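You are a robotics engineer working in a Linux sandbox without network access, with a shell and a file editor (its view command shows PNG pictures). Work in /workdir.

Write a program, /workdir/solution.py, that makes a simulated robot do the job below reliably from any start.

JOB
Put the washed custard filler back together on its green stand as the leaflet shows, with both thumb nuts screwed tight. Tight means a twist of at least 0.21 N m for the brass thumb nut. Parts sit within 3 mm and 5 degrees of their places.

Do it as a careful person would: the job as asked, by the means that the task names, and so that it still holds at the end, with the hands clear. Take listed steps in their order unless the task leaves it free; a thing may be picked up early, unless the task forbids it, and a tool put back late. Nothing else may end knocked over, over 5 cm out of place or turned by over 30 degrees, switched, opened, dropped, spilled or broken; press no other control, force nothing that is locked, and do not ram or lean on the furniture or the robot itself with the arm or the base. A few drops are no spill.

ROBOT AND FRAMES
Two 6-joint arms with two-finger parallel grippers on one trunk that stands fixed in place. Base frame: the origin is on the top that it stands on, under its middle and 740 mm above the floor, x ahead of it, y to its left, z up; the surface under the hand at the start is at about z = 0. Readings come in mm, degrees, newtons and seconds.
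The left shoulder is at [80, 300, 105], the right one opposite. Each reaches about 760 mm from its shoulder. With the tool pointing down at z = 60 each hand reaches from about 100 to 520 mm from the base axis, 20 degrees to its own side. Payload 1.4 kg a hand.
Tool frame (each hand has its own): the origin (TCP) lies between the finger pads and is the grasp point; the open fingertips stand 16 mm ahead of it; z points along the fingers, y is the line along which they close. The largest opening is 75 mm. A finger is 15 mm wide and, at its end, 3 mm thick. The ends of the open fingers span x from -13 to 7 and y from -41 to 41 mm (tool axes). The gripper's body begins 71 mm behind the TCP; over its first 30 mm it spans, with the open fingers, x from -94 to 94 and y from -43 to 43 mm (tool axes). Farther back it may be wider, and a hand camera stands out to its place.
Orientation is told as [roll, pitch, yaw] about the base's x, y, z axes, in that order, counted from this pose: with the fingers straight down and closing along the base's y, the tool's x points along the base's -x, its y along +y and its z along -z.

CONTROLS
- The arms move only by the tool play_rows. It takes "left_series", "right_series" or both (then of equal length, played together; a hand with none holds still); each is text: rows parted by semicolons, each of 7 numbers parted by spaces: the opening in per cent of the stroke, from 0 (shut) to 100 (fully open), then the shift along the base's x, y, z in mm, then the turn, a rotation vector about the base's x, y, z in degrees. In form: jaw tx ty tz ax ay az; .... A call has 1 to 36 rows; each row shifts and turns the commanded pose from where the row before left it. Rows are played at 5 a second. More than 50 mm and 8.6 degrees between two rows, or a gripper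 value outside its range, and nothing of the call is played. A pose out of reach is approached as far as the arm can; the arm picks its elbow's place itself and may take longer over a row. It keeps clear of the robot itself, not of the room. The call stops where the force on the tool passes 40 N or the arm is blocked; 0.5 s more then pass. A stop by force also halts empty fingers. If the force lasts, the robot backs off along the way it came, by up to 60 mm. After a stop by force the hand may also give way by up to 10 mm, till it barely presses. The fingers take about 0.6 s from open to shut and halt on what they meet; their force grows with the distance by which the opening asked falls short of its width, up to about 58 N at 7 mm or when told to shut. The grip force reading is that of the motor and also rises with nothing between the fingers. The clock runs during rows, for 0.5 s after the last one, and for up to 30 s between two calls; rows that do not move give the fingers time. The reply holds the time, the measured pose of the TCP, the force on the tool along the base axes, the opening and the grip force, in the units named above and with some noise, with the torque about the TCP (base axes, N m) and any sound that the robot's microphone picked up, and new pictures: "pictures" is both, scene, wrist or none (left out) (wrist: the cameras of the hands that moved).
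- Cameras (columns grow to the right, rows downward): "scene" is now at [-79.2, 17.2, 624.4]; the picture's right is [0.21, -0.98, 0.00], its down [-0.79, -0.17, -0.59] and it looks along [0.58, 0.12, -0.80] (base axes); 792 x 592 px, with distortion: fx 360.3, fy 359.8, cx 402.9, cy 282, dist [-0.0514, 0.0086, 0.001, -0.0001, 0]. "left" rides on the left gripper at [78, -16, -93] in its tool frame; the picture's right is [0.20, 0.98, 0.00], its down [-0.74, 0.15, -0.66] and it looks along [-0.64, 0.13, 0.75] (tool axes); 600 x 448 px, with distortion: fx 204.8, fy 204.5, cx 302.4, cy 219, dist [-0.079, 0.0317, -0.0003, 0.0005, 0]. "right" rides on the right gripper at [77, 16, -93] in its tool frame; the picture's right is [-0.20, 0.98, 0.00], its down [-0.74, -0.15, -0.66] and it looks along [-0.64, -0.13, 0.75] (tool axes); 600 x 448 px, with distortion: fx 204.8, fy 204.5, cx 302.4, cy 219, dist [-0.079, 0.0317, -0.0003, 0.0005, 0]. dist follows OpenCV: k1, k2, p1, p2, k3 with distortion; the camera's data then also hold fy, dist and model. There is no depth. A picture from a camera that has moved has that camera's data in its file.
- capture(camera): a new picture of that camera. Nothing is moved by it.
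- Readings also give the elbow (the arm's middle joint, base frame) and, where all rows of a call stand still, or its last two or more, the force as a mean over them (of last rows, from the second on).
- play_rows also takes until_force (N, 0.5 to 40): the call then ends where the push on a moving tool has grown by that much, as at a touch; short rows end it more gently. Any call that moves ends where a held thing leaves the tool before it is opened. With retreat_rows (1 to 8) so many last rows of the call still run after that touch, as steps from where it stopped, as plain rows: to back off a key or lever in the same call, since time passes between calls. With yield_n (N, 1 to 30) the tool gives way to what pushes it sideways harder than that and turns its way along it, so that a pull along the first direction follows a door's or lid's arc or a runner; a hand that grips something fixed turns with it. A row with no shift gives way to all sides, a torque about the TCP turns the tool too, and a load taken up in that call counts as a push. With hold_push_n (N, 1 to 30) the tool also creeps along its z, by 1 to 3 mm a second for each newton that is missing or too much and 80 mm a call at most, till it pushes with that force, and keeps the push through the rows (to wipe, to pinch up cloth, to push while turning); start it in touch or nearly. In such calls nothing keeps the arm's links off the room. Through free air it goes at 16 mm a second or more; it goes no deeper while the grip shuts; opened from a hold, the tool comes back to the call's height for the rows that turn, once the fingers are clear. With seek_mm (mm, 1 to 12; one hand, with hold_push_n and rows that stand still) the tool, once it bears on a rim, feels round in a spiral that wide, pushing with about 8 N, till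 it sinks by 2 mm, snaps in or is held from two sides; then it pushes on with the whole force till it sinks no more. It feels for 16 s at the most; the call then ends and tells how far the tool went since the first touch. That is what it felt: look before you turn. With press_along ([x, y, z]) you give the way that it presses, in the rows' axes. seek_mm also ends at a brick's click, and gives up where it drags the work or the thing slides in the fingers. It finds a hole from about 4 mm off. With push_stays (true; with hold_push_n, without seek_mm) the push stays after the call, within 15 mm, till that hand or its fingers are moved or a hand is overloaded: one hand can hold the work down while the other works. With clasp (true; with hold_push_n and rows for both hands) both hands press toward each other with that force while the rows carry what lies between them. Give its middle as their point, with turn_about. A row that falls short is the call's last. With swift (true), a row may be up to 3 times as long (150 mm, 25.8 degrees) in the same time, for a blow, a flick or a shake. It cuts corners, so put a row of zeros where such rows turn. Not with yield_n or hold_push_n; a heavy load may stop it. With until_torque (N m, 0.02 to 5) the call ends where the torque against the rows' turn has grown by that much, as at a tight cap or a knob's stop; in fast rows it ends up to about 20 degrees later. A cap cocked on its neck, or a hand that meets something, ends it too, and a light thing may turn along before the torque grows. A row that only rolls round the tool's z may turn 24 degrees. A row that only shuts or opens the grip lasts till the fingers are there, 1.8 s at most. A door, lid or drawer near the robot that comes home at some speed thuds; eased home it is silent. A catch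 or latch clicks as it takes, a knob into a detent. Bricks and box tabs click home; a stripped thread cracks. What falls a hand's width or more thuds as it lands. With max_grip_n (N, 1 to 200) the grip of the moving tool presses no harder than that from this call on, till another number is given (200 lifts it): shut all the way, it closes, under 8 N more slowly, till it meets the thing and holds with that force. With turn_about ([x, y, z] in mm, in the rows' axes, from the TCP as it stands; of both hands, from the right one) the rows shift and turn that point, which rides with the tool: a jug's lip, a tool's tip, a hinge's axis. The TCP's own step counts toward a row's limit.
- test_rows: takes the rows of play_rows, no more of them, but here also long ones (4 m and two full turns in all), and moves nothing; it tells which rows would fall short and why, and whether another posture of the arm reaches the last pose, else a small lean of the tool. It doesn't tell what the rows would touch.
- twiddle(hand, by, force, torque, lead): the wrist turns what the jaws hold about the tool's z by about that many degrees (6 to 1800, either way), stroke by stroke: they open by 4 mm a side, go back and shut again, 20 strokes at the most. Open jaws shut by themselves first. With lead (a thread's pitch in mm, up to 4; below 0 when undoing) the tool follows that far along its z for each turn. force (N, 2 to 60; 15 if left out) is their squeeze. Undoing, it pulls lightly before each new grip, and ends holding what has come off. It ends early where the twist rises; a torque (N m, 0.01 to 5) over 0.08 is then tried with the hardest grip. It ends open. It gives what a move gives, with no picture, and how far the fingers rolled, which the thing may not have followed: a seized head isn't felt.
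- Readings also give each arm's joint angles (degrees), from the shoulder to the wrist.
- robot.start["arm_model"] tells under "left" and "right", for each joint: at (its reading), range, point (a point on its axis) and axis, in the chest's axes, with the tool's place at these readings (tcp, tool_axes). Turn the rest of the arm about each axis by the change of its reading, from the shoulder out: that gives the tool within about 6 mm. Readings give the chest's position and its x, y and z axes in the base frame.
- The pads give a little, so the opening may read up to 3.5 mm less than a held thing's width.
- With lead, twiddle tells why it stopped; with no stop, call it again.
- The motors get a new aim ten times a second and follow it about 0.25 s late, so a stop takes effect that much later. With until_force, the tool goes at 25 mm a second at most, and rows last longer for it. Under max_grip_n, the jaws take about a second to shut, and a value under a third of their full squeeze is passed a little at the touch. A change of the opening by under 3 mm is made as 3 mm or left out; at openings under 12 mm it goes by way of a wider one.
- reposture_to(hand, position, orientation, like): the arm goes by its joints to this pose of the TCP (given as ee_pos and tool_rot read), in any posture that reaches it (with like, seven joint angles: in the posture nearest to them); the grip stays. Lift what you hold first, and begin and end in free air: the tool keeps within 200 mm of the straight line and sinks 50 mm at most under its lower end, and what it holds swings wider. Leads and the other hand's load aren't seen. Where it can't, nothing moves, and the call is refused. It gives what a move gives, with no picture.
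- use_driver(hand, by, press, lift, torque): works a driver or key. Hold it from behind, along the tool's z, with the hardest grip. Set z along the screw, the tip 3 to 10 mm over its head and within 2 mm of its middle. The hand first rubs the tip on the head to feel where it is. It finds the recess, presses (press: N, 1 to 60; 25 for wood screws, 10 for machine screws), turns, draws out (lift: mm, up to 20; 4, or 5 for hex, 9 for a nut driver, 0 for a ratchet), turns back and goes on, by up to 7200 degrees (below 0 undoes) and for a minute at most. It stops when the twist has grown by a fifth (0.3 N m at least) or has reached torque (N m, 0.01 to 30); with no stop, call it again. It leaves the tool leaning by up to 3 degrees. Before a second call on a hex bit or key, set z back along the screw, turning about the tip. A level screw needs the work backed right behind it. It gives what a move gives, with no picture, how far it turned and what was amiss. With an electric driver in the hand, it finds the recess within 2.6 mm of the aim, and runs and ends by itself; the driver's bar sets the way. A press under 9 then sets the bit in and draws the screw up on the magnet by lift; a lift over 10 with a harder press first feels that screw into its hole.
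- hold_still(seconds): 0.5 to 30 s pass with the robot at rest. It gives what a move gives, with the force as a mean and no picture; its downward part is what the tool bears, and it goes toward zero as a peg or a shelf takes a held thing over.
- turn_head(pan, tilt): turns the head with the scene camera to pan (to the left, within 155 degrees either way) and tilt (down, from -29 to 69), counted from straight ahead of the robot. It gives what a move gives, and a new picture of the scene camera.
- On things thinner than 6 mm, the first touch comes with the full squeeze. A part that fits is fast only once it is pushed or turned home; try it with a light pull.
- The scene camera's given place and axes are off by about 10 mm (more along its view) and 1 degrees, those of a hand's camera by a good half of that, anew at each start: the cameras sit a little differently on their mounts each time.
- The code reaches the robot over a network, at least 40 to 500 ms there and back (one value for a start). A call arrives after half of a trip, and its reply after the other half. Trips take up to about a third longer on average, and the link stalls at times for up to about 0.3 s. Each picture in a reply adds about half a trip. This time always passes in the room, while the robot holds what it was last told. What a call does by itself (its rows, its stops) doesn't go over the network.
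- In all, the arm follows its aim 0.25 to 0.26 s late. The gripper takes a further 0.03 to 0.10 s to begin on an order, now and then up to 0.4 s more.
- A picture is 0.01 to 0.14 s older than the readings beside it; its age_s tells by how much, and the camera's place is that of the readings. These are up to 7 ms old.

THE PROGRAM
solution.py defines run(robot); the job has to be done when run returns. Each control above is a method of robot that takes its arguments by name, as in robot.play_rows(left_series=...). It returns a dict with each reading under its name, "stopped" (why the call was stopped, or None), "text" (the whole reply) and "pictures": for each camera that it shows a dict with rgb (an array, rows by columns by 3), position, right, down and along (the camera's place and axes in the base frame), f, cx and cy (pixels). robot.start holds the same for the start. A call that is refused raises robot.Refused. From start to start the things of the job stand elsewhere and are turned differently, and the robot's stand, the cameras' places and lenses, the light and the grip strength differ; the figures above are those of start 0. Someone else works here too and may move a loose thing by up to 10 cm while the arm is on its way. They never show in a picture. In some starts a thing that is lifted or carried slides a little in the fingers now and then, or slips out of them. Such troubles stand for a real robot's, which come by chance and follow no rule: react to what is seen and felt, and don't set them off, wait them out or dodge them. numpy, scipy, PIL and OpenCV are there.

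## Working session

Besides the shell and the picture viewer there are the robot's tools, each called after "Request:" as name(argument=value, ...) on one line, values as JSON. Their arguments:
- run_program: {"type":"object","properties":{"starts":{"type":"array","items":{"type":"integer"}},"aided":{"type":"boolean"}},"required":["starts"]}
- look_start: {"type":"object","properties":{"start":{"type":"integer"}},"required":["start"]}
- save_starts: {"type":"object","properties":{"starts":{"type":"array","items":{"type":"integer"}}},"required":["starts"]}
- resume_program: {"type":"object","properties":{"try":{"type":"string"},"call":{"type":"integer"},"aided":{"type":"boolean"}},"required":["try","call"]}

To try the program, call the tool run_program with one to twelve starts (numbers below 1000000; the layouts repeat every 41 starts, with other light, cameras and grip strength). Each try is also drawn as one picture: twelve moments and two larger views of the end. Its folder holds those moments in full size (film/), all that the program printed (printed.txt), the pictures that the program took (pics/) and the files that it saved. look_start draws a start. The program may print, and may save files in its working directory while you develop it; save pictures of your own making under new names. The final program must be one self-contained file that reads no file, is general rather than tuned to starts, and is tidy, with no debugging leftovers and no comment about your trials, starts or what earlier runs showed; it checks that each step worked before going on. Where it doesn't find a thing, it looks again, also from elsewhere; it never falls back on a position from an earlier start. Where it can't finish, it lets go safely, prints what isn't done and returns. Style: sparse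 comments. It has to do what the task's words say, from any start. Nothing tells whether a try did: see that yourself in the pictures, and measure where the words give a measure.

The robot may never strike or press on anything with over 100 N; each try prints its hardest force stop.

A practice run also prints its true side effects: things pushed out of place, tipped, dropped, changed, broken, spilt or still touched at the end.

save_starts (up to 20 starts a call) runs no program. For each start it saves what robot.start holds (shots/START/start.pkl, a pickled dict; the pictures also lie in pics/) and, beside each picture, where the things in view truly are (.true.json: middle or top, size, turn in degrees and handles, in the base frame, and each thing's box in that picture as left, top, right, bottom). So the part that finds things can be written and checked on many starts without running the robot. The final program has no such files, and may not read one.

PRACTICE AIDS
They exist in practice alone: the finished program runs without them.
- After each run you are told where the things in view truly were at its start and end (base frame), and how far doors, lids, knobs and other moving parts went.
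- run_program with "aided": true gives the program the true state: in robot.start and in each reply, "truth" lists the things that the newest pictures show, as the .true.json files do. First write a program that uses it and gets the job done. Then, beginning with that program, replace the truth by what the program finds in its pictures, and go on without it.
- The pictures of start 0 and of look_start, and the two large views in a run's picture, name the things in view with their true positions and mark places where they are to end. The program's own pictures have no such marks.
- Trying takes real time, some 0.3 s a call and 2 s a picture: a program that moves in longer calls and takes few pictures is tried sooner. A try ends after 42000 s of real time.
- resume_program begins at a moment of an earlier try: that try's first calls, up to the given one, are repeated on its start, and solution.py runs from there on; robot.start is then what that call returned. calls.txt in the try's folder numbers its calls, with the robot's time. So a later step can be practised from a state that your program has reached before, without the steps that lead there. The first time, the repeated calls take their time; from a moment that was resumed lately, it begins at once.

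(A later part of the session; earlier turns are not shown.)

```bash
cd /workdir && sed -n 345,390p src/p7_job.py; cat src/p6_plan.py
```

```text
        return arm

    def release(self, arm):
        part = arm.held
        part.pose = arm.tool() @ arm.grip
        arm.relax()
        arm.set_jaw(width(part.kind, arm.grip) + 12)
        part.arm = arm.held = None
        self.calibration.loosen(.4, .15)
        if sideways(arm.tool()):
            arm.shift(arm.tool() @ BACK, 6)
        self.rise(arm, max(part.over(arm.tool()), 0) + 22, part.kind, picture=True)

    def put_down(self, arm, choices):
        """Sets the held part down at the first of these places that its grip allows."""
        part, planner = arm.held, Planner(self.world, arm)
        for stops in choices:
            k = planner.setting(part.kind, arm.grip, stops, 40)[1]
            if k is not None:
                M = stops[k] @ inverse(arm.grip)
                self.hover(arm, shifted(M, 28 * UP), 2)
                self.inspect(arm)
                M = stops[k] @ inverse(arm.grip)
                arm.settle(shifted(M, 2 * UP), 1., 2)
                arm.shift(shifted(M, -UP), 1)
                arm.play(still=8, jaw=arm.opening + 5)
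                self.release(arm)
                part.pose, part.seen_from = settled(part.kind, stops[k]), np.inf
                return
        raise Trouble(f'no place to put the {part.kind} down')

    def set_aside(self, arm):
        self.put_down(arm, chain(rests(self.world, arm.held), [arm.held.origin[None]]))

    def relay(self, part, suits):
        """Moves a part to the first free place that suits; tells whether there was one."""
        for stops in rests(self.world, part):
            if plan_move(self.world, part, stops, 40).arm and suits(stops):
                self.put_down(self.pick(part, stops, 40), chain([stops], rests(self.world, part)))
                return True
        return False

    def clear_away(self, part, other):
        near = Obstacles([(other.shape, other.pose)])
        return self.relay(part, lambda stops: near.gap([(part.shape, stops[0])], 46, False) > 45)



# ---------------------------------------------------------------- planning

PARK = np.array([0., -42., 90., 42., 90., 0.])
# Width in the fingers, how low they reach on it, their squeeze, how far off its guides still catch it, and
# the height of its foot where it meets them, where it is let go and where it sits.
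Fit = namedtuple('Fit', 'width reach squeeze catch entry release seat')
FITS = {
    'gasket': Fit(52, -3, 30, 1.2, STUD_TOP, 85, SHELF), 'nozzle': Fit(32, 37.5, 25, 4, 84, 73, 48),
    'valve': Fit(18, 24.5, 25, 3.5, 99, 88, 77.3), 'barrel': Fit(43, 38, 22, 3, 99, 84, 84),
    'plate': Fit(52, -4, 200, 1.2, STUD_TOP, BARREL_TOP, BARREL_TOP), 'nut': Fit(28, 3.5, 30, 2, STUD_TOP, 159.5, 159.5),
    'piston': Fit(16, 46, 40, 2.3, 152, 118.6, 118.6), 'bar': Fit(28, 2.5, 50, 2.3, 205.6, 188.1, 188.1),
}
Plan = namedtuple('Plan', 'cost arm grasp opening')
PITCH, THREAD_END = 1.25, 140
TILTS = (10, 17, 24, 31, 38, 45, 53)
LEAN = 8
# How far parts may be tipped when they are put down. One that stood on its head sinks the rest of the way.
SET_DOWN = {'nozzle': (78, 0, 112, 180), 'valve': (84, 112, 180), 'barrel': (0, 90), 'nut': (0, 90, 104, 180),
            'piston': (0, 80, 112)}
# Room left to the robot's own body: what its guard always accepts, and the least that it may.
ROOMY, SNUG = 20, -3
BACK = pose([0, 0, -42])


def parked(arm):
    return abs(arm.angles() - PARK).max() < 8


def facing(yaw, tilt, roll=0):
    return about(2, yaw) @ about(1, -tilt) @ about(0, roll) @ FLIP


def tip_depth(R):
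    """How far the finger ends reach below the pads' middle."""
    return -min((R @ ([x, 0, z] - PAD))[2] for z, xs, _ in FINGER[:3] for x in xs)


def holding(kind, yaw, tilt, along=0):
    """The tool's pose in a part's own frame."""
    R = facing(yaw, tilt)
    return pose([0, along, FITS[kind].reach + min(tip_depth(R), 11.5)] - R @ PAD, R)


def sideways(tool):
    """Whether one finger is under the other, so that the hand has to back out before it can rise."""
    return abs(tool[..., 2, 1]) > .5


def width(kind, grip):
    """The width between the pads of a part whose pose in the tool's frame is grip."""
    return SHAPES[kind].high[2] if abs(grip[1, 2]) > .7 else FITS[kind].width


class Planner:
    def __init__(self, world, arm, skip=(), other_at=None, guard=ROOMY):
        self.world, self.arm, self.guard = world, arm, guard
        bodies = world.obstacles(arm, skip, other_at, guard)
        self.obstacles, self.for_load = Obstacles(bodies), Obstacles([body[:2] for body in bodies])
        self.for_upper = Obstacles([body for body in bodies if body[0].high[2] > PEDESTAL.high[2] or body[1][2, 3] > 60])

    def gap(self, q, opening, enough=25., fingers_up=0., load=True):
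        arm = self.arm
        tips, *rest, upper, fore, wrist = arm.bodies(q, opening)
        hand = [(tips[0], shifted(tips[1], fingers_up * UP)), *rest, wrist]
        least = self.for_upper.gap([upper], self.obstacles.gap([*hand, fore], enough), False)
        if load and arm.held:
            hand.append((arm.held.shape, tips[1] @ arm.grip))
            least = self.for_load.gap(hand[-1:], least)
        return Obstacles([(*upper, self.guard - 6)]).gap(hand, least, False)

    def passable(self, stops, margin, ends):
        arm = self.arm
        path = np.vstack([np.linspace(a, b, int(abs(b - a).max() / 2.5) + 2)[1:] for a, b in zip(stops, stops[1:])])
        tools = np.array([forward(arm.side, q) for q in (stops[0], *path)])
        if length(wrist_point(arm.side, tools)[:, :2]).min() < 25:
            return False
        along = np.cumsum(length(np.diff(tools[:, :3, 3], axis=0)))
        need = np.minimum(margin, np.minimum(ends[0] + .2 * along, ends[1] + .2 * (along[-1] - along)) - 2)
        return all(self.gap(path[k], arm.span(), need[k] + 1) >= need[k] for k in RNG.permutation(len(path)))

    def route(self, goal, margin=25.):
        arm = self.arm
        start = arm.angles()
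        ends = [self.gap(q, arm.span(), margin) for q in (start, goal)]
        options = [[start, goal]]
        for k in range(240):
            raised = np.zeros((2, 6))
            raised[:, 1:4] = RNG.uniform([-45, -35, -20], [5, 30, 15], (2, 3)) * (k + 12) / 150
            raised[:, 4:] = RNG.normal(0, k / 12, (2, 2))
            between = np.array([RNG.uniform(0, .15), RNG.uniform(.85, 1)] if k % 3 else [RNG.uniform(.1, .9)])
            vias = start + np.outer(between, goal - start) + raised[:len(between)]
            options.append([start, *arm.within(vias), goal])
        options.sort(key=lambda stops: length(np.diff(stops, axis=0) * [1, 1, 1, .6, .5, .3]).sum())
        for allowed in (margin, margin / 2, 6):
            for stops in options:
                if self.passable(stops, allowed, ends) and (self.guard == ROOMY or arm.allowed(
                        np.vstack([np.linspace(a, b, 11)[1:] for a, b in zip(stops, stops[1:])]), arm.span())):
                    return stops
        raise Trouble(f'no free way for the {arm.name} arm')

    def vantage(self, points, earlier=(), margin=35., distances=(150, 360)):
        """A posture from which the hand's camera sees most of the points, unlike the earlier ones."""
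        arm, world = self.arm, self.world
        middle, mount = points.mean(0), world.calibration.mount(arm.side)
        outward, tools = heading(arm.outward(middle)), []
        for yaw, tilt, roll, x, y, far in RNG.uniform((-100, -35, -45, -.6, -.8, distances[0]),
                                                      (100, 50, 45, .6, -.2, distances[1]), (3000, 6)):
            R, ray = facing(outward + yaw, tilt, roll), np.array([x, y, 1])
            tools.append(pose(middle - R @ apply(mount, far * ray / length(ray)), R))
        tools = np.array(tools)
        qs = arm.solve(tools)
        usable = (arm.room(qs) > 4) & (tools[:, 2, 3] > 125)
        view, ranked = View(world.robot.start['pictures'][arm.name], pose()), []
        around = [body for body in world.bodies(stand=False) if body[0].high[2] > 100]
        for M, q in zip(tools[usable][:200], qs[usable]):
            view.pose, view.bodies = M @ mount, arm.hand(M, arm.opening)[:2] + around
            novelty = min([length((q - other) * [1.5, 1.5, 1.5, 1.5, 1, .6]) for other in earlier] + [90])
            score = view.shows(points).mean() + novelty / 200 - length(view.pose[:3, 3] - middle) / 800
            ranked.append((score, tuple(q)))
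        for _, q in sorted(ranked, reverse=True):
            if self.gap(np.array(q), arm.opening, margin + 1) > margin:
                return np.array(q)
        raise Trouble(f'the {arm.name} hand has nowhere to look from')

    def strain(self, tools, rise, kind=None):
        """How awkward each tool pose is, with room to rise from it; inf where out of reach."""
        arm, raised = self.arm, tools + pose(rise * UP) - pose()
        q = arm.solve(tools)
        low, high = arm.room(q), arm.room(arm.solve(raised))
        leaning = arm.room(arm.solve(arm.leaned(raised, LEAN, PAD, kind in STRIPS)))
        cost = (14 - np.minimum(low, high)).clip(0, 30) + abs(q[:, 4] - 90) / 5 + abs(q[:, 5]) / 20
        return np.where((low > 2) & (np.maximum(high, leaning) > 2), cost + 12 * (high < 2), np.inf)

    def crowding(self, M, opening, rise, kind=None):
        """How tight it is round the hand on its way up from M; inf where it would touch."""
        least = 16.
        for z in np.linspace(0, rise, int(rise / 25) + 2):
            q = self.arm.solve(self.arm.eased(shifted(M, z * UP), LEAN, PAD, kind in STRIPS))
            least = self.gap(q, opening, least, 7., False)
            if not least >= 4:
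                return np.inf
        return 120 * (1 / least - 1 / 16)

    def admitted(self, M, opening):
        """Whether the robot's guard lets the hand down onto M and up again."""
        arm = self.arm
        if self.guard == ROOMY:
            return True
        key = (*M.round(1).ravel(), *map(parked, self.world.arms))
        if key not in arm.verdicts:
            way = [q for z in (40, 20, 0) for q in arm.run_up(arm.eased(shifted(M, z * UP), 2 * LEAN))]
            path = np.array([*np.linspace(arm.angles(), way[0], 6)[1:], *way, *way[::-1]])
            arm.verdicts[key] = np.isfinite(path).all() and arm.allowed(path, opening, 5)
        return arm.verdicts[key]

    def best(self, tools, opening, rise, kind=None, extra=0.):
        """Cost and index of the best of these tool poses."""
        costs, found = self.strain(tools, rise, kind) + extra, (np.inf, None)
        for k in np.argsort(costs):
            if costs[k] >= found[0] - 2:
                break
            cost = costs[k] + self.crowding(tools[k], opening, rise, kind)
            if cost < found[0] and self.admitted(tools[k], opening):
                found = cost, k
        return found

    def setting(self, kind, grip, places, rise):
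        """Cost and index of the best of these poses for a part that is held so."""
        tools = places @ inverse(grip)
        trapped = sideways(tools) & (self.arm.room(self.arm.solve(tools @ BACK)) < 4)
        return self.best(tools, width(kind, grip) + 12, rise, kind, np.where(trapped, np.inf, 0))


@lru_cache(maxsize=None)
def strip_holds(kind):
    shape, holds = SHAPES[kind], []
    offsets = {'gasket': (12, 30, 48, 66), 'plate': (12, 28, 44), 'bar': (15, 30, 44, 58)}[kind]
    for tilt, along, yaw, roll in product((-38, -35, -31, -24, -17, 0, 28, 35, *TILTS),
                                          (0, *offsets, *np.negative(offsets)), (-90, 90), (0, -90, 90)):
        M = pose(shape.centre, about(1, roll)) @ pose(-shape.centre) @ holding(kind, yaw, tilt, along)
        hand = [(palm(1), M), (camera(1), M), (camera(-1), M)]
        if (kind == 'bar' or not roll) and Obstacles([(shape, pose())]).gap(hand, 7, False) > 6:
            holds.append((abs(tilt) + abs(along) / (2 if kind == 'plate' else 5), M))
    return holds


def grasps(part):
    """Families of tool poses on a part, each with a cost; one family holds it the same way."""
    kind, M = part.kind, part.pose
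    if kind in STRIPS:
        families = [(cost, [hold]) for cost, hold in strip_holds(kind)]
    elif abs(M[2, 2]) > .9:
        end = pose() if M[2, 2] > 0 else pose((part.shape.high[2] + FITS[kind].reach - 1.5) * UP, FLIP)
        families = [(abs(tilt) + 15 * (tilt < 10), [end @ holding(kind, yaw, tilt) for yaw in range(0, 360, 15)])
                    for tilt in (-38, -31, -22, -12, 0, *TILTS)]
    else:
        families = [(abs(tilt), [holding(kind, heading(M[2, :2]) + yaw, tilt) for yaw in (0, -15, 15, 180, 165, 195)])
                    for tilt in range(-130, 131, 10)]
        for yaw, tilt in product((-90, 90) * (kind != 'piston'), (-22, 0, 17, 38)):
            R = facing(heading(M[:3, 2]) + yaw, tilt)
            families.append((60 + abs(tilt), [inverse(M) @ pose(part.middle() - R @ PAD, R)]))
    for cost, holds in families:
        tools = M @ np.array(holds)
        aside = abs(tools[:, 2, 1]) * (width(kind, inverse(holds[0])) / 2 + 12)
        sunk = (aside + [1.2 + tip_depth(T[:3, :3]) - apply(T, PAD)[2] for T in tools]).clip(0)
        tools[:, 2, 3] += sunk
        usable = (sunk < 10) & (tools[:, 2, 2] < -.5)
        for failed in part.failed:
            usable &= abs(tools - failed)[:, :3, :3].max((1, 2)) > .2
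        if usable.any():
            yield cost, tools[usable]


def settings(kind, seat):
    """The poses in which a part sits equally well."""
    return np.array([seat @ pose(R=about(2, yaw)) for yaw in range(0, 360, 180 if kind in STRIPS else 15)])


def plan_move(world, part, places, rise, arms=None, skip=()):
    """The best way to take the part so that it can be brought to one of the places."""
    kind, found = part.kind, Plan(np.inf, None, None, None)
    for (guard, spare), arm in product(((ROOMY, 18), (SNUG, 12)), arms or world.arms):
        taker, setter = (Planner(world, arm, [part, *skip], PARK, room) for room in (guard, ROOMY))
        options = []
        for cost, tools in grasps(part):
            cost += 80 * (guard == SNUG)
            if cost < found.cost:
                bound = cost + taker.strain(tools, 40, kind).min()
                if bound < found.cost:
                    ends = places @ inverse(part.pose) @ tools[0]
                    options.append((bound + setter.strain(ends, rise, kind).min(), cost, tools))
        for bound, cost, tools in sorted(options, key=lambda option: option[0]):
            if bound >= found.cost - 2:
                break
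            opening = min(width(kind, inverse(tools[0]) @ part.pose) + spare, 75)
            pick, k = taker.best(tools, opening, 40, kind)
            if k is not None:
                cost += pick + setter.setting(kind, inverse(tools[k]) @ part.pose, places, rise)[0]
                if cost < found.cost:
                    found = Plan(cost, arm, tools[k], opening)
    return found


def rests(world, part):
    """Free places to put a part down, the handiest first; each is a set of like poses."""
    kind, shape = part.kind, part.shape
    things = Obstacles([(MAST, pose()), *(body for body in world.bodies([part]) if body[0] is not RAILS)])
    if kind in STRIPS and 'rails' in world.fixtures:
        for yaw, y, x in product((0, -20, 20), (0, -20, 20), (-90, -50, 0, 50)):
            M = world.fixtures['rails'][1] @ pose([x, y, RAILS.high[2]], about(2, yaw))
            if things.gap([(shape, M)], 21, False) > 20:
                yield settings(kind, M)
    things, spots = Obstacles([(MAST, pose()), *world.bodies([part])]), []
    for x, y in product(range(150, 520, 25), range(-300, int(world.bound) - 80, 25)):
        room = things.gap([(DOT, pose([x, y, 10]))], 90, False)
        if room > 50:
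            spots.append((length([x - 280, y]) / 6 - room, x, y))
    taken = []
    for _, x, y in sorted(spots):
        if len(taken) < 8 and all(length([x - a, y - b]) > 70 for a, b in taken):
            taken.append((x, y))
    for tilt, (x, y) in product(SET_DOWN.get(kind, [0]), taken):
        for yaw in range(0, 360, 30) if tilt % 180 or kind in STRIPS else [0]:
            M = pose([x, y, 0], about(2, yaw)) @ lying(kind, tilt)
            if (part.arm or kind in STRIPS or abs(tilt - lean(part.pose)) < 85) and things.gap([(shape, M)], 21, False) > 20:
                yield settings(kind, M)


def settled(kind, M):
    """Where a part comes to rest when it is put down at M."""
    tilt = min(ATTITUDES[kind], key=lambda attitude: abs(attitude - lean(M)))
    if lean(M) < 100 or abs(tilt - lean(M)) < 8:
        return M
    return pose([*apply(M, SHAPES[kind].centre)[:2], 0], about(2, heading(M[:3, 2]))) @ lying(kind, tilt)


def onward(world, part, stops, places, rise):
    """Whether the part could be brought to one of the places if it were put down at these stops."""
    state = part.pose, part.arm, part.failed
    part.pose, part.arm, part.failed = settled(part.kind, stops[0]), None, []
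    cost = plan_move(world, part, places, rise).cost
    part.pose, part.arm, part.failed = state
    return cost < np.inf


def hindrance(world, part, places, rise):
    """The loose part that is most in this one's way, if there is one."""
    near = Obstacles([(part.shape, part.pose)])
    gaps = {other: near.gap([(other.shape, other.pose)], 70, False) for other in world.parts
            if other.loose() and other.kind in FITS and other is not part}
    return min((other for other in gaps if gaps[other] < 70 and movable(world, other)), default=None,
               key=lambda other: (not plan_move(world, part, places, rise, skip=[other]).arm, gaps[other]))


def movable(world, part):
    planners = [Planner(world, arm, [part], PARK, SNUG) for arm in world.arms]
    return any(planner.best(tools, width(part.kind, inverse(tools[0]) @ part.pose) + 12, 40, part.kind)[0] < np.inf
               for planner in planners for _, tools in grasps(part))


def plan_tug(world, part):
    """A pinch beside the middle of a part that stands too near an arm's foot for the guard to allow a proper
    grasp, and the way to draw it."""
    foot = pose([60, 300 * np.sign(part.pose[1, 3]), 0])
    tools = np.reshape([M for _, family in grasps(part) for M in family], (-1, 4, 4))
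    if len(tools) and Obstacles([(PEDESTAL, foot)]).gap([(part.shape, part.pose)], 50, False) < 50:
        ways = np.cross(tools[:, :3, 1], UP)
        ways *= np.sign(ways @ (part.middle() - foot[:3, 3]))[:, None]
        for short, arm in product((4, 8, 12), world.arms):
            pinches = np.array([shifted(M, short * way + 4 * UP) for M, way in zip(tools, ways)])
            opening = FITS[part.kind].width + 10
            cost, k = Planner(world, arm, [part], PARK, SNUG).best(pinches, opening, 40)
            if k is not None:
                return Plan(cost, arm, pinches[k], opening), ways[k]
    return None


def plan_strokes(world, arm, nut, seat):
    """Sweep, tilt and starting yaw of the widest clockwise stroke that the arm can give a nut on this seat.
    Sweeps are whole facets of the knurl, so that a new grip does not turn the nut."""
    planner, found = Planner(world, arm, [nut], PARK), (0, 0, 0)
    for tilt in TILTS[:6]:
        tools = np.array([seat @ holding('nut', yaw, tilt) for yaw in range(0, -360, -5)])
        low, high = arm.solve(tools), arm.solve(tools + pose(8 * UP) - pose())
        ok = np.minimum(arm.room(low), arm.room(high)) > 4
        ok[ok] = [planner.gap(q, FITS['nut'].width + 14, 8, 7., False) > 7 for q in low[ok]]
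        run = best = 0
        for k, free in enumerate(np.tile(ok, 2)):
            run = (run + 5) * free
            if run > best:
                best, middle = run, run / 2 - 2.5 - 5 * k
        sweep = min((best - 5) // 30 * 30, 120)
        if sweep > found[0]:
            found = sweep, tilt, middle + sweep / 2
    return found
```

```bash
cd /workdir && cat src/p5_world.py
```

```text
# ---------------------------------------------------------------- what is where

# Kind: how many, height of its foot, height and size of its coloured patch, least edge and colour match.
KINDS = {
    'gasket': (1, 16, 20, (52, 272), .6, .5), 'plate': (1, 16, 22, (52, 272), .52, .4),
    'rack': (1, 0, 40, (111, 200), .5, .5), 'bar': (1, 3, 15, (28, 200), .5, .35),
    'valve': (3, 24, 55, (18, 18), .33, .3), 'piston': (3, 0, 25, (44, 44), .48, .45),
    'barrel': (3, 0, 31, (48, 48), .5, .5), 'nut': (2, 0, 12, (28, 28), .7, .4),
    'nozzle': (3, 0, 51, (32, 32), .52, .35),
}
STRIPS = ('gasket', 'plate', 'bar')
# How far each kind is tipped over in the ways that it can come to rest.
ATTITUDES = {'gasket': (0,), 'plate': (0,), 'rack': (0,), 'bar': (0, 90, 45, -45), 'valve': (84, 180),
             'piston': (0, 80, 112), 'barrel': (0, 90), 'nut': (0, 90, 180), 'nozzle': (0, 78, 180)}
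LEVELS = (0, 8, 16, 46, 84, 152)
# What a match counts for when the part is not where and how such parts are put out to dry.
UNUSUAL = {'nozzle': 1, 'valve': .65, 'barrel': .85, 'piston': .9, 'nut': .95, 'bar': .95, 'gasket': .98, 'plate': .93, 'rack': .5}


def lying(kind, tilt):
    """The pose of a part that rests on z = 0, tipped so far, with its middle over the origin."""
    shape, R = SHAPES[kind], about(1, tilt)
    return pose([*-(R @ shape.centre)[:2], -(shape.corners @ R[2]).min()], R)


def leeway(kind, M, sigma):
    """The covariance of a resting part's pose, given that of its place."""
    if kind in STRIPS or kind == 'rack':
        axes = np.kron(np.eye(2), about(2, heading(M[:3, 1]) - 90))
        roll, pitch = {'bar': (8, 2), 'rack': (.4, .4)}.get(kind, (1.5, 1))
        return axes @ spread(sigma, sigma, 3, pitch, roll, max(sigma / 3, 1.5)) @ axes.T
    if abs(M[2, 2]) > .9:
        return spread(sigma, sigma, 1, .4, .4, .1)
    return spread(sigma, sigma, 1, 3, 3, 3 + sigma)


class Part:
    def __init__(self, kind, M, match=0.):
        self.kind, self.shape, self.pose, self.match = kind, SHAPES[kind], M, match
        self.seat = self.arm = self.origin = None
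        self.home = self.doubted = False
        self.seen_from, self.failed = np.inf, []

    def middle(self):
        return apply(self.pose, self.shape.centre)

    def loose(self):
        return self.seat is None and self.arm is None and not self.doubted

    def on_table(self, view):
        """False if the part is at the table's height but the table is not seen around it."""
        around = ring(self.shape.radius + 12, 0)[:, :3] + self.middle() * [1, 1, 0]
        around = around[view.shows(around)]
        if self.middle()[2] > 50 or len(around) < 6:
            return True
        return sample(view.tint('pale', 1), view.project(around[None])).mean() > .5

    def over(self, tool):
        """How far the part stands above the finger ends."""
        return apply(self.pose, self.shape.corners)[:, 2].max() - apply(tool, [0, 0, 16])[2]


class Obstacles:
    """Bodies (shape, pose) or (shape, pose, extra room to be left)."""

    def __init__(self, bodies):
        self.shapes = [body[0] for body in bodies]
        self.local = np.array([inverse(body[1]) for body in bodies])
        self.room = np.array([sum(body[2:]) for body in bodies])
        self.low, self.high = (np.array([getattr(s, end) for s in self.shapes]) for end in ('low', 'high'))

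    def gap(self, bodies, enough=30., floor=True):
        """The least distance of the bodies from these obstacles and from the table."""
        least = enough
        for shape, M in bodies:
            if floor:
                least = min(least, apply(M, shape.corners)[:, 2].min())
            c = (self.local @ M @ np.r_[shape.centre, 1])[:, :3]
            for k in np.flatnonzero(length(c - c.clip(self.low, self.high)) - shape.radius < max(least, 0) + self.room):
                X, reach = apply(self.local[k] @ M, shape.surface()), max(least, 0) + self.room[k]
                X = X[((X > self.low[k] - reach) & (X < self.high[k] + reach)).all(1)]
                if len(X):
                    least = min(least, self.shapes[k].gap(X).min() - self.room[k])
        return least


class World:
    def __init__(self, robot):
        self.robot, self.calibration = robot, Calibration()
        self.arms = [Arm(robot, name, self.calibration) for name in SIDES]
        self.parts, self.fixtures, self.ghosts = [], {}, []
        self.has_stand, self.reference, self.bound = False, STAND, 470.
        self.unsettled = False

    def bodies(self, skip=(), stand=True):
        """Everything known but the arms' moving links."""
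        M = self.calibration.stand()
        for part in self.parts:
            if part.arm:
                part.pose = part.arm.tool() @ part.arm.grip
            elif part.seat is not None:
                part.pose = M @ part.seat
        return [*((PEDESTAL, self.calibration.base(side) @ pose([60, 300 * side, 0])) for side in SIDES.values()), *self.fixtures.values(),
                *[(STAND, M)] * (stand and self.has_stand), *((p.shape, p.pose) for p in self.parts if p not in skip)]

    def obstacles(self, arm, skip, other_at, guard):
        """What an arm has to keep off, with room for the guard that keeps the robot clear of itself."""
        other = self.arms[arm is self.arms[0]].bodies(other_at)
        things = [(shape, M, guard * (shape is PEDESTAL)) for shape, M in self.bodies([arm.held, *skip])]
        return [*things, *((*body, guard + 15) for body in other), (MAST, pose(), .7 * guard),
                (WALL, pose([300, self.bound, 0]))]

    def keep_bound(self):
        """The arms stay within a hand's width of where things are known to stand."""
        self.bound = max([self.bound] + [part.middle()[1] + part.shape.radius / 2 + 52 for part in self.parts])

    def scene_view(self, picture):
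        given = pose(picture['position'], Rotation.from_matrix(
            np.transpose([picture[axis] for axis in ('right', 'down', 'along')])).as_matrix())
        view = View(picture, given)
        view.eye = lambda x: given @ nudge(pose(), x[Calibration.SCENE])
        view.own, view.blurred = [body for arm in self.arms for body in arm.bodies()], True
        return view

    def wrist_view(self, arm):
        view = View(arm.picture(), pose())
        view.eye, view.blurred = arm.eye(), False
        view.pose = view.eye(self.calibration.x)
        view.mounted = [shape for shape, _ in arm.hand(pose(), arm.opening)[:2]]
        view.side, view.own = arm.side, self.arms[arm is self.arms[0]].bodies()
        return view

    def prepare(self, view, skip=(), stand=True):
        view.pose = view.eye(self.calibration.x)
        view.bodies = view.own + self.bodies([*skip, *(part for part in self.parts if part.doubted)], stand)
        if not view.blurred:
            tool = view.pose @ inverse(self.calibration.mount(view.side))
            view.bodies += [(shape, tool) for shape in view.mounted]
        return view

    def gauge_gripper(self, arm):
        known = self.calibration
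        return known.measure(View(arm.picture(), pose()), gripper_edges(arm.side, arm.opening),
                             lambda x: known.mount(arm.side, x), lambda x: pose())

    def gauge(self, view):
        """Learns from the stand, if it is in sight; where it is not as expected, it may have been shifted."""
        known, plates = self.calibration, [part for part in self.parts if part.kind == 'plate' and part.home]
        self.reference = PLATED_STAND if plates else STAND
        share = visible_edges(self.prepare(view, plates, stand=False), self.reference, known.stand())[2]
        for shift, needed, least in (0, .18, .4), (5, .35, .6), (35, .45, .65):
            if share > needed:
                before = known.P.copy()
                known.loosen(shift, shift / 3)
                if known.measure(view, self.reference, view.eye, known.stand, least):
                    return True
                known.P = before
        return False

    def find_stand(self, view):
        self.prepare(view, stand=False)
        for x, y, yaw in patches(view, 'green', 8, (70, 280), 3):
            M = locate([view], STAND, pose([x, y, 0], about(2, yaw)), spread(15, 20, 6, .5, .5, 4), count=800)
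            if min(quality([view], STAND, M)[:2]) > .45:
                known = self.calibration
                known.origin, known.x[known.STAND] = pose([*M[:2, 3], 0], about(2, heading(M[:3, 0]))), 0
                known.loosen(30, 6)
                self.has_stand = True
                return self.gauge(view)
        return False

    def find_leaflet(self, view):
        shape, found = LEAFLET, []
        self.fixtures.pop('leaflet', None)
        self.prepare(view)
        for x, y in product(range(450, 700, 50), range(-300, 400, 60)):
            M = search([view], shape, pose([x, y, 0]), spread(20, 25, 1, .3, .3, 2), 150, 3)
            edge, _, share = quality([view], shape, M)
            found.append((edge * min(share, .7), len(found), M))
        score, _, M = max(found)
        if score > .25:
            self.fixtures['leaflet'] = shape, locate([view], shape, M, spread(5, 5, 1, .3, .3, 1))
        return score > .25

    def find_rails(self, views):
        plate = next(part for part in self.parts if part.kind == 'plate')
        for view in views:
            self.prepare(view)
        starts = [pose([*plate.pose[:2, 3], 0], plate.pose[:3, :3] @ about(2, yaw)) for yaw in (0, 180)]
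        found = [locate(views, RAILS, M, spread(15, 15, .5, .2, .2, 2)) for M in starts]
        M = max(found, key=lambda M: sum(quality(views, RAILS, M)[:2]))
        if quality(views, RAILS, M)[0] > .4:
            self.fixtures['rails'] = RAILS, M

    def count(self, kind):
        return sum(part.kind == kind and not part.doubted for part in self.parts)

    def missing(self):
        return [kind for kind, (count, *_) in KINDS.items() if self.count(kind) < count]

    def match(self, view, kind, M, expected=False):
        """How well a part of this kind at M fits the picture; below 1 it is not there."""
        edge, colour, share = quality([view], SHAPES[kind], M)
        edge, colour = edge / (KINDS[kind][4] - .09 * (kind == 'nut' and lean(M) > 30)), colour / KINDS[kind][5]
        if kind == 'nozzle':
            return (edge + .25 * (min(colour, 1.2) - .5)) * min(1, share / .55)
        return max(min(edge, (edge + colour) / 2, 1.3 * colour), .8 * edge * expected) * min(1, share / .45)

    def guesses(self, view, kind, X, yaw):
        """Poses in which a part could rest on the ray through X, in groups; the usual one comes first."""
        shape, eye = SHAPES[kind], view.pose[:3, 3]
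        yield [pose([*X[:2], KINDS[kind][1]], about(2, yaw))]
        flats = Obstacles([body for body in self.bodies([p for p in self.parts if p.doubted]) if body[0].planes])
        for tilt, level in product(ATTITUDES[kind], LEVELS):
            rest = lying(kind, tilt)
            spot = eye + (X - eye) * (level + apply(rest, shape.painted.centre)[2] - eye[2]) / (X[2] - eye[2])
            under, over = (flats.gap([(DOT, pose([*spot[:2], level + z]))], 1, False) for z in (-2, 6))
            if (not level or under < 0 < over) and (tilt or abs(level - KINDS[kind][1]) > 4):
                yaws = range(0, 360, 30) if tilt % 180 and kind not in STRIPS else [yaw]
                yield [pose([*spot[:2], level], about(2, way)) @ rest for way in yaws]

    def explain(self, view, kind, X, yaw):
        """The part that best fits a patch of its colour at X."""
        shape, best, size = SHAPES[kind], Part(kind, pose()), KINDS[kind][3][1]
        for unusual, group in enumerate(self.guesses(view, kind, X, yaw)):
            rough = [search([view], shape, M, leeway(kind, M, 8 + size / 30), 60 + size, 2) for M in group]
            for M in sorted(rough, key=lambda M: merit(view, shape, M, 1))[-3:]:
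                if kind in STRIPS:
                    M = slid(view, shape, fit([view], shape, M, M, leeway(kind, M, 4))[0])
                part = Part(kind, locate([view], shape, M, leeway(kind, M, 4), count=150, rounds=3))
                part.match = self.match(view, kind, part.pose) * (UNUSUAL[kind] * part.on_table(view) if unusual else 1)
                best = max(best, part, key=lambda p: p.match + .15 * (p.match > 1 and lean(p.pose) < 20))
            if best.match > 1.25 and kind not in STRIPS:
                break
        return best

    def candidates(self, view, kind):
        shape, (height, size) = SHAPES[kind], KINDS[kind][2:4]
        for x, y, yaw in patches(view, shape.colour, height, size, 3 if size[1] > 60 else 8):
            yield self.explain(view, kind, np.array([x, y, height]), yaw)

    def discover(self, view, kind):
        for part in sorted(self.candidates(self.prepare(view), kind), key=lambda part: -part.match):
            skip = [p for p in self.parts if p.doubted or (p.kind, kind) == ('rack', 'valve')]
            known, middle = Obstacles([(MAST, pose(), 15), *self.bodies(skip)]), part.middle()
            alone = known.gap([(part.shape, part.pose)], 0, False) > -10 and known.gap([(DOT, pose(middle))], 1, False) > 0
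            ghosts = sum(k == kind and length(X - middle) < 25 for k, X in self.ghosts)
            if part.match > 1 + .15 * ghosts and self.count(kind) < KINDS[kind][0] and alone:
                self.adopt(part)

    def adopt(self, part):
        doubted = [p for p in self.parts if p.kind == part.kind and p.doubted]
        if doubted:
            old = min(doubted, key=lambda p: length(p.middle() - part.middle()))
            part.failed = old.failed
            self.parts.remove(old)
        self.parts.append(part)
        self.keep_bound()

    def doubt(self, part):
        """Marks a part as missing; its last place stays an obstacle till it is found."""
        if part.pose[2, 3] > 40:
            part.pose = pose([*part.pose[:2, 3], 0], part.pose[:3, :3])
        part.doubted, part.seat, part.home, self.unsettled = True, None, False, True

    def scan(self, view):
        for kind in self.missing():
            self.discover(view, kind)
            if kind == 'plate' and self.count('plate') and 'rails' not in self.fixtures:
                self.find_rails([view])

    def refine(self, view, part, sigma):
        """Looks for a loose part near where it was seen; tells whether it is there."""
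        self.prepare(view, [p for p in self.parts if p is part or (p.kind, part.kind) == ('valve', 'rack')])
        M = locate([view], part.shape, part.pose, leeway(part.kind, part.pose, sigma), count=40 * sigma + 100)
        if sigma > 7 and (part.kind in STRIPS or lean(M) > 30 or sigma > 12):
            other = self.explain(view, part.kind, part.middle(), heading(part.pose[:3, 1]) - 90).pose
            if merit(view, part.shape, other) > merit(view, part.shape, M) + .05:
                M = other
        if part.kind in ('nut', 'nozzle') and abs(M[2, 2]) > .9 and length(M[:3, 3] - view.pose[:3, 3]) < 260:
            other = M @ pose(2 * part.shape.centre, FLIP)
            other[2, 3] += max(-1 - apply(other, part.shape.corners)[:, 2].min(), 0)
            other = locate([view], part.shape, other, leeway(part.kind, other, 4), count=200)
            if self.match(view, part.kind, other) > self.match(view, part.kind, M) + .03:
                M = other
        match = self.match(view, part.kind, M, True)
        if match > .9:
            part.pose, part.match = M, match
        return match > .9

    def review(self, view):
        """Improves the loose parts that a hand's picture shows well, and misses those that are plainly gone."""
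        for part in self.parts:
            distance = length(part.middle() - view.pose[:3, 3])
            if part.loose() and distance < min(330, max(part.seen_from + 30, 260)):
                if visible_edges(self.prepare(view, [part]), part.shape, part.pose)[2] > .6:
                    if self.refine(view, part, 6):
                        part.seen_from = distance
                    elif distance < 260 and part.kind != 'rack' and not self.refine(view, part, 14):
                        self.doubt(part)

    def weigh(self, view, arm):
        """Measures how the held part sits in the fingers; tells whether it was seen there."""
        part, tool = arm.held, view.pose @ inverse(self.calibration.mount(arm.side))
        self.prepare(view, [part])
        expected = tool @ arm.taken
        lever = np.eye(6)
        lever[:3, 3:] = np.radians(np.cross(np.eye(3), expected[:3, 3] - apply(tool, PAD)).T)
        lever = lever @ np.kron(np.eye(2), tool[:3, :3])
        snug, slid = (lever @ spread(*s) @ lever.T for s in ((1.2, .4, 1, 1, 2.5, 1), (5, .6, 5, 1.5, 10, 1.5)))
        M = fit([view], part.shape, tool @ arm.grip, expected, snug, (3, 2, 2))[0]
        N = locate([view], part.shape, tool @ arm.grip, slid, count=600, rounds=5)
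        near, far = (quality([view], part.shape, option)[0] for option in (M, N))
        if far * min(1, extent(view, part.shape, N) / (.95 * extent(view, part.shape, M) + 1e-6)) > near + .06:
            M, near = N, far
            arm.taken = inverse(tool) @ N
        if near > .3:
            arm.grip = inverse(tool) @ M
        return near > .3

    def seated(self, view, part, seat, proud):
        """Where the part is in the stand's frame, if it is seen on its seat or up to so far above it."""
        self.prepare(view, [part])
        stand, shape, found = self.calibration.stand(), part.shape, [(0, 0, None)]
        cov = spread(.5, .5, 2, .7, .7, .3)
        for height in np.arange(0, proud + 1, 4.):
            start = stand @ shifted(seat, height * UP)
            for M in fit([view], shape, start, start, cov)[0], locate([view], shape, start, 2 * cov, count=150, rounds=3):
                edge, colour, _ = quality([view], shape, M)
                M = inverse(stand) @ M
                like = edge > .55 if shape.colour in ('white', 'steel') else edge > .4 and colour > .2
                if like and M[2, 3] > seat[2, 3] - 3:
                    found.append((edge + .6 * colour - abs(M[2, 3] - seat[2, 3]).clip(0, 3) / 100, len(found), M))
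        return max(found)[2]
```

```bash
cd /workdir && cat src/p4_rig.py
```

```text
# ---------------------------------------------------------------- calibration

class Calibration:
    """Kalman filter over each arm's joint offsets, their drift, backlash, camera mount and base, over the
    scene camera's mount, and over the stand's pose."""

    SCENE, STAND = slice(60, 66), slice(66, 72)
    DRIFT = np.array([.04, .12, .12, .12, .06, .06])

    def __init__(self):
        arm = [1.2, 1.2, 1.2, 3, 3, 3, *self.DRIFT, .06, .03, .03, .03, .04, .04,
               5, 3.5, 5.5, .5, .5, .5, 8, 8, 5, .8, .8, .1]
        self.P = spread(*arm, *arm, 10, 10, 15, 1.2, 1.2, 1.2, 40, 40, .1, .03, .03, 8)
        self.x = np.zeros(72)
        for side in SIDES.values():
            self.x[self.block(side, 2)] = .2, .06, .06, .06, .1, .1
        self.origin = pose()

    @staticmethod
    def block(side, k):
        start = 15 * (1 - side) + 6 * k
        return slice(start, start + 6)

    def error(self, side, pull, x=None):
        fixed, drift, backlash = ((self.x if x is None else x)[self.block(side, k)] for k in range(3))
        return fixed + drift - backlash * pull

    def mount(self, side, x=None):
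        return nudge(MOUNTS[side], (self.x if x is None else x)[self.block(side, 3)])

    def base(self, side, x=None):
        foot = pose([60, 300 * side, 0])
        return nudge(foot, (self.x if x is None else x)[self.block(side, 4)]) @ inverse(foot)

    def stand(self, x=None):
        return nudge(self.origin, (self.x if x is None else x)[self.STAND])

    def moved(self, side, degrees):
        keep, block = np.exp(-degrees / 60), self.block(side, 1)
        self.x[block] *= keep
        self.P[block] *= keep
        self.P[:, block] *= keep
        self.P[block, block] += spread(*self.DRIFT) * (1 - keep ** 2)

    def loosen(self, shift, spin):
        self.P[self.STAND, self.STAND] += spread(shift, shift, 0, 0, 0, spin)

    def linearise(self, model, x):
        M = model(x)
        return M, np.transpose([offset(model(x + .01 * e), M) / .01 for e in np.eye(len(x))])

    def measure(self, view, shape, eye, thing, least=.45):
        """Fits the shape, whose pose is thing(x), in a view from eye(x), and learns from it."""
        view.pose = eye(self.x)

        def model(x):
            return view.pose @ inverse(eye(x)) @ thing(x)

        expected, H = self.linearise(model, self.x)
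        floor = spread(.1, .1, .1, .04, .04, .04)
        cov = H @ self.P @ H.T + floor
        wide = np.trace(cov[:3, :3]) > 3 ** 2
        for effort in (1, 3) if wide else (0, 1):
            M = search([view], shape, expected, cov * (1.5 if wide else 9), 900 * effort, 6) if effort else expected
            M, known = fit([view], shape, M, expected, 9 * cov, (4, 3, 2, 2) if effort else (3, 2, 2))
            edge, _, share = quality([view], shape, M)
            miss = offset(M, expected)
            if edge > least and share > .12 and miss @ np.linalg.solve(9 * cov, miss) < 12:
                break
        else:
            return False
        noise = np.linalg.inv(known + np.linalg.inv(9 * cov)) + floor
        x = self.x
        for _ in range(3 if wide else 1):
            predicted, H = self.linearise(model, x) if x is not self.x else (expected, H)
            gain = self.P @ H.T @ np.linalg.inv(H @ self.P @ H.T + noise)
            x = self.x + gain @ (offset(M, predicted) + H @ (x - self.x))
        self.x, self.P = x, self.P - gain @ H @ self.P
        self.P = (self.P + self.P.T) / 2
        view.pose = eye(self.x)
        return True


# ---------------------------------------------------------------- arms

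WEIGHTS = {'plate': 1.5, 'gasket': .5, 'bar': .6}


class Trouble(Exception):
    pass


def row(opening, step):
    return ' '.join(f'{v:.2f}' for v in (opening / .75, *step))


class Arm:
    """Moves in joint space and feeds forward the sag and friction of each joint."""

    SLACK = np.array([.35, 1.05, 1.25, .9, .65, .85])
    STIFFNESS = np.array([1.4, 1.4, 1.4, .17, .17, .087])
    # Degrees without load, and per N m of the arm's own weight.
    SAG = np.array([[0, .06, 0, .13, 0, 0], [0, .04, 0, .59, .38, 0]])
    FRICTION = np.array([[.35, .42, .27, .58, .73, .74], [0, .09, .09, 0, .49, 0]])
    CENTRES = (0, 0, 130), (120, 0, 55), (0, 0, -30), (-44, 0, -110)

    def __init__(self, robot, name, calibration):
        self.robot, self.name, self.side, self.calibration = robot, name, SIDES[name], calibration
        self.jaw, self.held, self.grip, self.taken = 75., None, None, None
        self.trim, self.ways = np.zeros((3, 6)), np.zeros(6, int)
        self.verdicts = {}
        self.read(robot.start)
        self.anchor()

    def anchor(self):
        self.aim, self.sent, self.unsure = self.q.copy(), forward(self.side, self.q), 1.5

    def read(self, reply):
        self.reply = reply
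        R = Rotation.from_euler('xyz', reply[self.name + '_tool_rot'], degrees=True).as_matrix()
        self.q = joints(self.side, pose(reply[self.name + '_ee_pos'], R @ FLIP))
        self.opening = reply[self.name + '_opening']
        self.force = np.array(reply[self.name + '_ft_force'])
        self.moment = np.array(reply[self.name + '_moment'])

    def pull(self):
        return (self.aim - self.q) / self.SLACK

    def angles(self):
        return self.q + self.calibration.error(self.side, self.pull())

    def tool(self):
        return self.reach(self.angles())

    def reach(self, q):
        return self.calibration.base(self.side) @ forward(self.side, q)

    def solve(self, M):
        return joints(self.side, inverse(self.calibration.base(self.side)) @ M)

    def limits(self):
        shift = self.calibration.error(self.side, 0)
        return Q_MIN + shift, Q_MAX + shift

    def room(self, q):
        low, high = self.limits()
        return np.nan_to_num(np.minimum(q - low, high - q).min(-1), nan=-90)

    def within(self, q):
        low, high = self.limits()
        return q.clip(low + 2, high - 2)

    def outward(self, X):
        d = (X - [60, 300 * self.side, 0]) * [1, 1, 0]
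        return d / length(d)[..., None]

    def leaned(self, tools, angles, pivot, rolled):
        """Tool poses leaned outward about a point of the tool; if rolled, only along the line of the grip."""
        R = tools[:, :3, :3]
        point = tools[:, :3, 3] + R @ pivot
        way = self.outward(point)
        if rolled:
            way = R[:, :, 1] * np.sign((R[:, :, 1] * way).sum(1))[:, None]
        tools = tools.copy()
        tools[:, :3, :3] = turn(np.cross(way, UP) * np.reshape(angles, (-1, 1))) @ R
        tools[:, :3, 3] = point - tools[:, :3, :3] @ pivot
        return tools

    def eased(self, M, most, pivot=PAD, rolled=False):
        """M, leaned as little as it takes to be in reach."""
        angles = np.arange(0, most + .1, .5)
        tools = self.leaned(np.tile(M, (len(angles), 1, 1)), angles, pivot, rolled)
        return tools[self.room(self.solve(tools)).clip(None, 2).argmax()]

    def span(self):
        return self.opening if self.held else self.jaw

    def hand(self, M, opening):
        return [(fingers(round(opening)), M), (palm(self.side), M), (camera(self.side), M)]

    def bodies(self, q=None, opening=None):
        *frames, M = self.calibration.base(self.side) @ links(self.side, self.angles() if q is None else q)
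        return self.hand(M, self.opening if opening is None else opening) + list(zip(LINKS, frames))

    def play(self, aims=(), still=0, jaw=None, picture=False, **options):
        """Sends joint aims as rows, whose shifts count in tenths of a millimetre; tells whether they all ran.
        A new opening of the jaws is reached first."""
        start, ran, stride = self.q, True, 2 if options.get('swift') else 1
        rows, self.jaw = ([], self.jaw) if jaw is None else ([self.aim] * 2, jaw)
        aims = np.clip([self.aim, *aims], Q_MIN, Q_MAX)
        for before, aim in zip(aims, aims[1:]):
            d = offset(forward(self.side, aim), forward(self.side, before)) / stride
            rows.extend(np.linspace(before, aim, int(max(length(d[:3]) / 44, length(d[3:]) / 7.8)) + 2)[1:])
        rows += [aims[-1]] * still
        while rows and ran:
            series, sent = [], self.sent
            for aim in rows[:36]:
                d = offset(forward(self.side, aim), sent)
                d = np.r_[d[:3].round(1), d[3:].round(2)]
                series.append(row(self.jaw, d))
                sent = nudge(sent, d)
            rows = rows[36:]
            self.read(self.robot.play_rows(**{self.name + '_series': ';'.join(series)}, **options,
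                                           pictures='wrist' if picture and not rows else 'none'))
            self.aim, self.sent = aim, sent
            ran = not self.reply['stopped'] and not any('out of reach' in key for key in self.reply)
        if not ran:
            self.anchor()
        self.calibration.moved(self.side, abs(self.q - start).max())
        return ran

    def allowed(self, path, opening, first=0):
        """Whether the robot's guard would let the joints follow a path, from that step of it on."""
        stops = [self.sent, *(forward(self.side, aim) for aim in self.aims(path).clip(Q_MIN, Q_MAX))]
        series = ';'.join(row(opening, offset(b, a)) for a, b in zip(stops, stops[1:]))
        short = re.search(r'fall short: row ([\d, ]+)', self.robot.test_rows(**{self.name + '_series': series})['text'])
        return not short or int(short[1].split(',')[-1]) <= first

    def lag(self, q):
        """Sag and friction of each joint in a posture."""
        heights = [sum(apply(M, X)[2] for M, X in zip(links(self.side, q + .01 * e), self.CENTRES)) for e in np.eye(7, 6)]
        torque = .981 * np.degrees(np.subtract(heights[:6], heights[6]))
        return self.SAG[0] + self.SAG[1] * torque, self.FRICTION[0] + self.FRICTION[1] * abs(torque)

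    def aims(self, path, push=0.):
        """Aims that make the joints follow a path of true angles."""
        path = np.asarray(path)
        steps = np.diff(np.vstack([self.angles(), path]), axis=0)
        ways = np.sign(steps).astype(int) * (abs(steps) > .012)
        for k in range(1, len(ways)):
            ways[k] = np.where(ways[k], ways[k], ways[k - 1])
        sag, friction = np.swapaxes([self.lag(q) for q in path], 0, 1)
        lead = sag + friction * ways + self.trim[ways, range(6)]
        lead += [self.bend(*step) for step in zip(path, np.broadcast_to(push, len(path)))]
        self.ways = ways[-1]
        return path - self.calibration.error(self.side, lead / self.SLACK) + lead

    def bend(self, q, push=0.):
        """How far the aims must lead to carry the load and push down with so many newtons."""
        point, lift = PAD, -push
        if self.held:
            point, lift = apply(self.grip, self.held.shape.centre), lift + WEIGHTS.get(self.held.kind, 0)
        if not lift:
            return np.zeros(6)
        heights = [apply(forward(self.side, q + .01 * e), point)[2] for e in np.eye(7, 6)]
        return np.degrees(np.subtract(heights[:6], heights[6])) * lift / 10 / self.STIFFNESS

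    def follow(self, path, still=1, **options):
        """Follows a path through free air; tells whether the arm got to its end. What it misses by
        corrects the pose that the robot is believed to aim at."""
        if not self.play(self.aims(path), still, **options):
            return False
        miss = offset(forward(self.side, self.angles()), forward(self.side, np.clip(path[-1], *self.limits())))
        if length(miss[:3]) > 16 + 6 * self.unsure:
            return False
        gain = self.unsure / (self.unsure + .8)
        sent = nudge(self.sent, gain * miss)
        if self.room(path[-1]) > 1.5 and np.isfinite(joints(self.side, sent)).all():
            self.sent, self.aim, self.unsure = sent, joints(self.side, sent), (1 - gain) * self.unsure + .003
        return True

    def straight(self, A, B, step):
        d = offset(B, A)
        n = int(max(length(d[:3]), 3 * length(d[3:])) / step) + 1
        path = self.solve(np.array([nudge(A, d * k) for k in np.linspace(0, 1, n + 1)[1:]]))
        if self.room(path).min() < -3:
            raise Trouble('a straight move is out of reach')
        return path

    def swing(self, stops):
        """A path through joint-space stops that starts and ends gently."""
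        stops = np.array(stops)
        cost = [max(*abs(b - a) / 6, length(offset(forward(self.side, b), forward(self.side, a))[:3]) / 32, 1e-3)
                for a, b in zip(stops, stops[1:])]
        along = np.r_[0, np.cumsum(cost)]
        t = np.linspace(0, 1, int(1.3 * along[-1]) + 4)[1:]
        t = (.35 * t + .65 * t * t * (3 - 2 * t)) * along[-1]
        return np.transpose([np.interp(t, along, column) for column in stops.T])

    def run_up(self, M):
        """Joint angles from which every joint comes onto M the way that it goes on downwards."""
        goal = self.solve(M)
        down = self.solve(shifted(M, -5 * UP)) - goal
        return goal - np.where(abs(down) > .05, np.sign(down), 1) * np.maximum(abs(down), .7), goal

    def approach(self, M):
        start, goal = self.run_up(M)
        if not self.room(goal) > -3:
            raise Trouble('a place is out of reach')
        back = np.linspace(self.angles(), start, int(abs(start - self.angles()).max() / 1.5) + 3)[1:]
        return [*back, *np.linspace(start, goal, 6)]

    def settle(self, M, tolerance, tries=3, picture=False):
        """Brings the pads to M, coming from above, and trims the aims till they land near enough."""
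        for _ in range(tries):
            path = self.approach(M)
            if not self.follow(path, picture=picture):
                raise Trouble(f'the {self.name} hand has met something')
            self.trim[self.ways, range(6)] += .6 * (path[-1] - self.angles()).clip(-1, 1)
            miss = apply(self.tool(), PAD) - apply(M, PAD)
            if length(miss[:2]) < tolerance and abs(miss[2]) < 1 + tolerance:
                break

    def set_jaw(self, opening, force=200):
        self.play(still=1 if opening else 3, jaw=opening, max_grip_n=force)

    def picture(self):
        if self.name not in self.reply.get('pictures', {}):
            self.play(still=1, picture=True)
        return self.reply['pictures'][self.name]

    def eye(self):
        """The camera's present pose as a function of the calibration."""
        q, pull, known = self.q, self.pull(), self.calibration
        side = self.side
        return lambda x: known.base(side, x) @ forward(side, q + known.error(side, pull, x)) @ known.mount(side, x)

    def relax(self):
        """Takes back the part of the aim that presses on something."""
        sag, friction = self.lag(self.q)
        rest = self.q + sag + self.bend(self.q)
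        rest += np.clip(self.aim - rest, -friction / 2, friction / 2)
        self.play(np.linspace(self.aim, rest, int(abs(rest - self.aim).max() / 2) + 2)[1:])

    def shift(self, M, step=1.5, still=1, **options):
        """Moves straight to M where something may be touched on the way."""
        return self.play(self.aims(self.straight(self.tool(), M, step)), still, **options)
```

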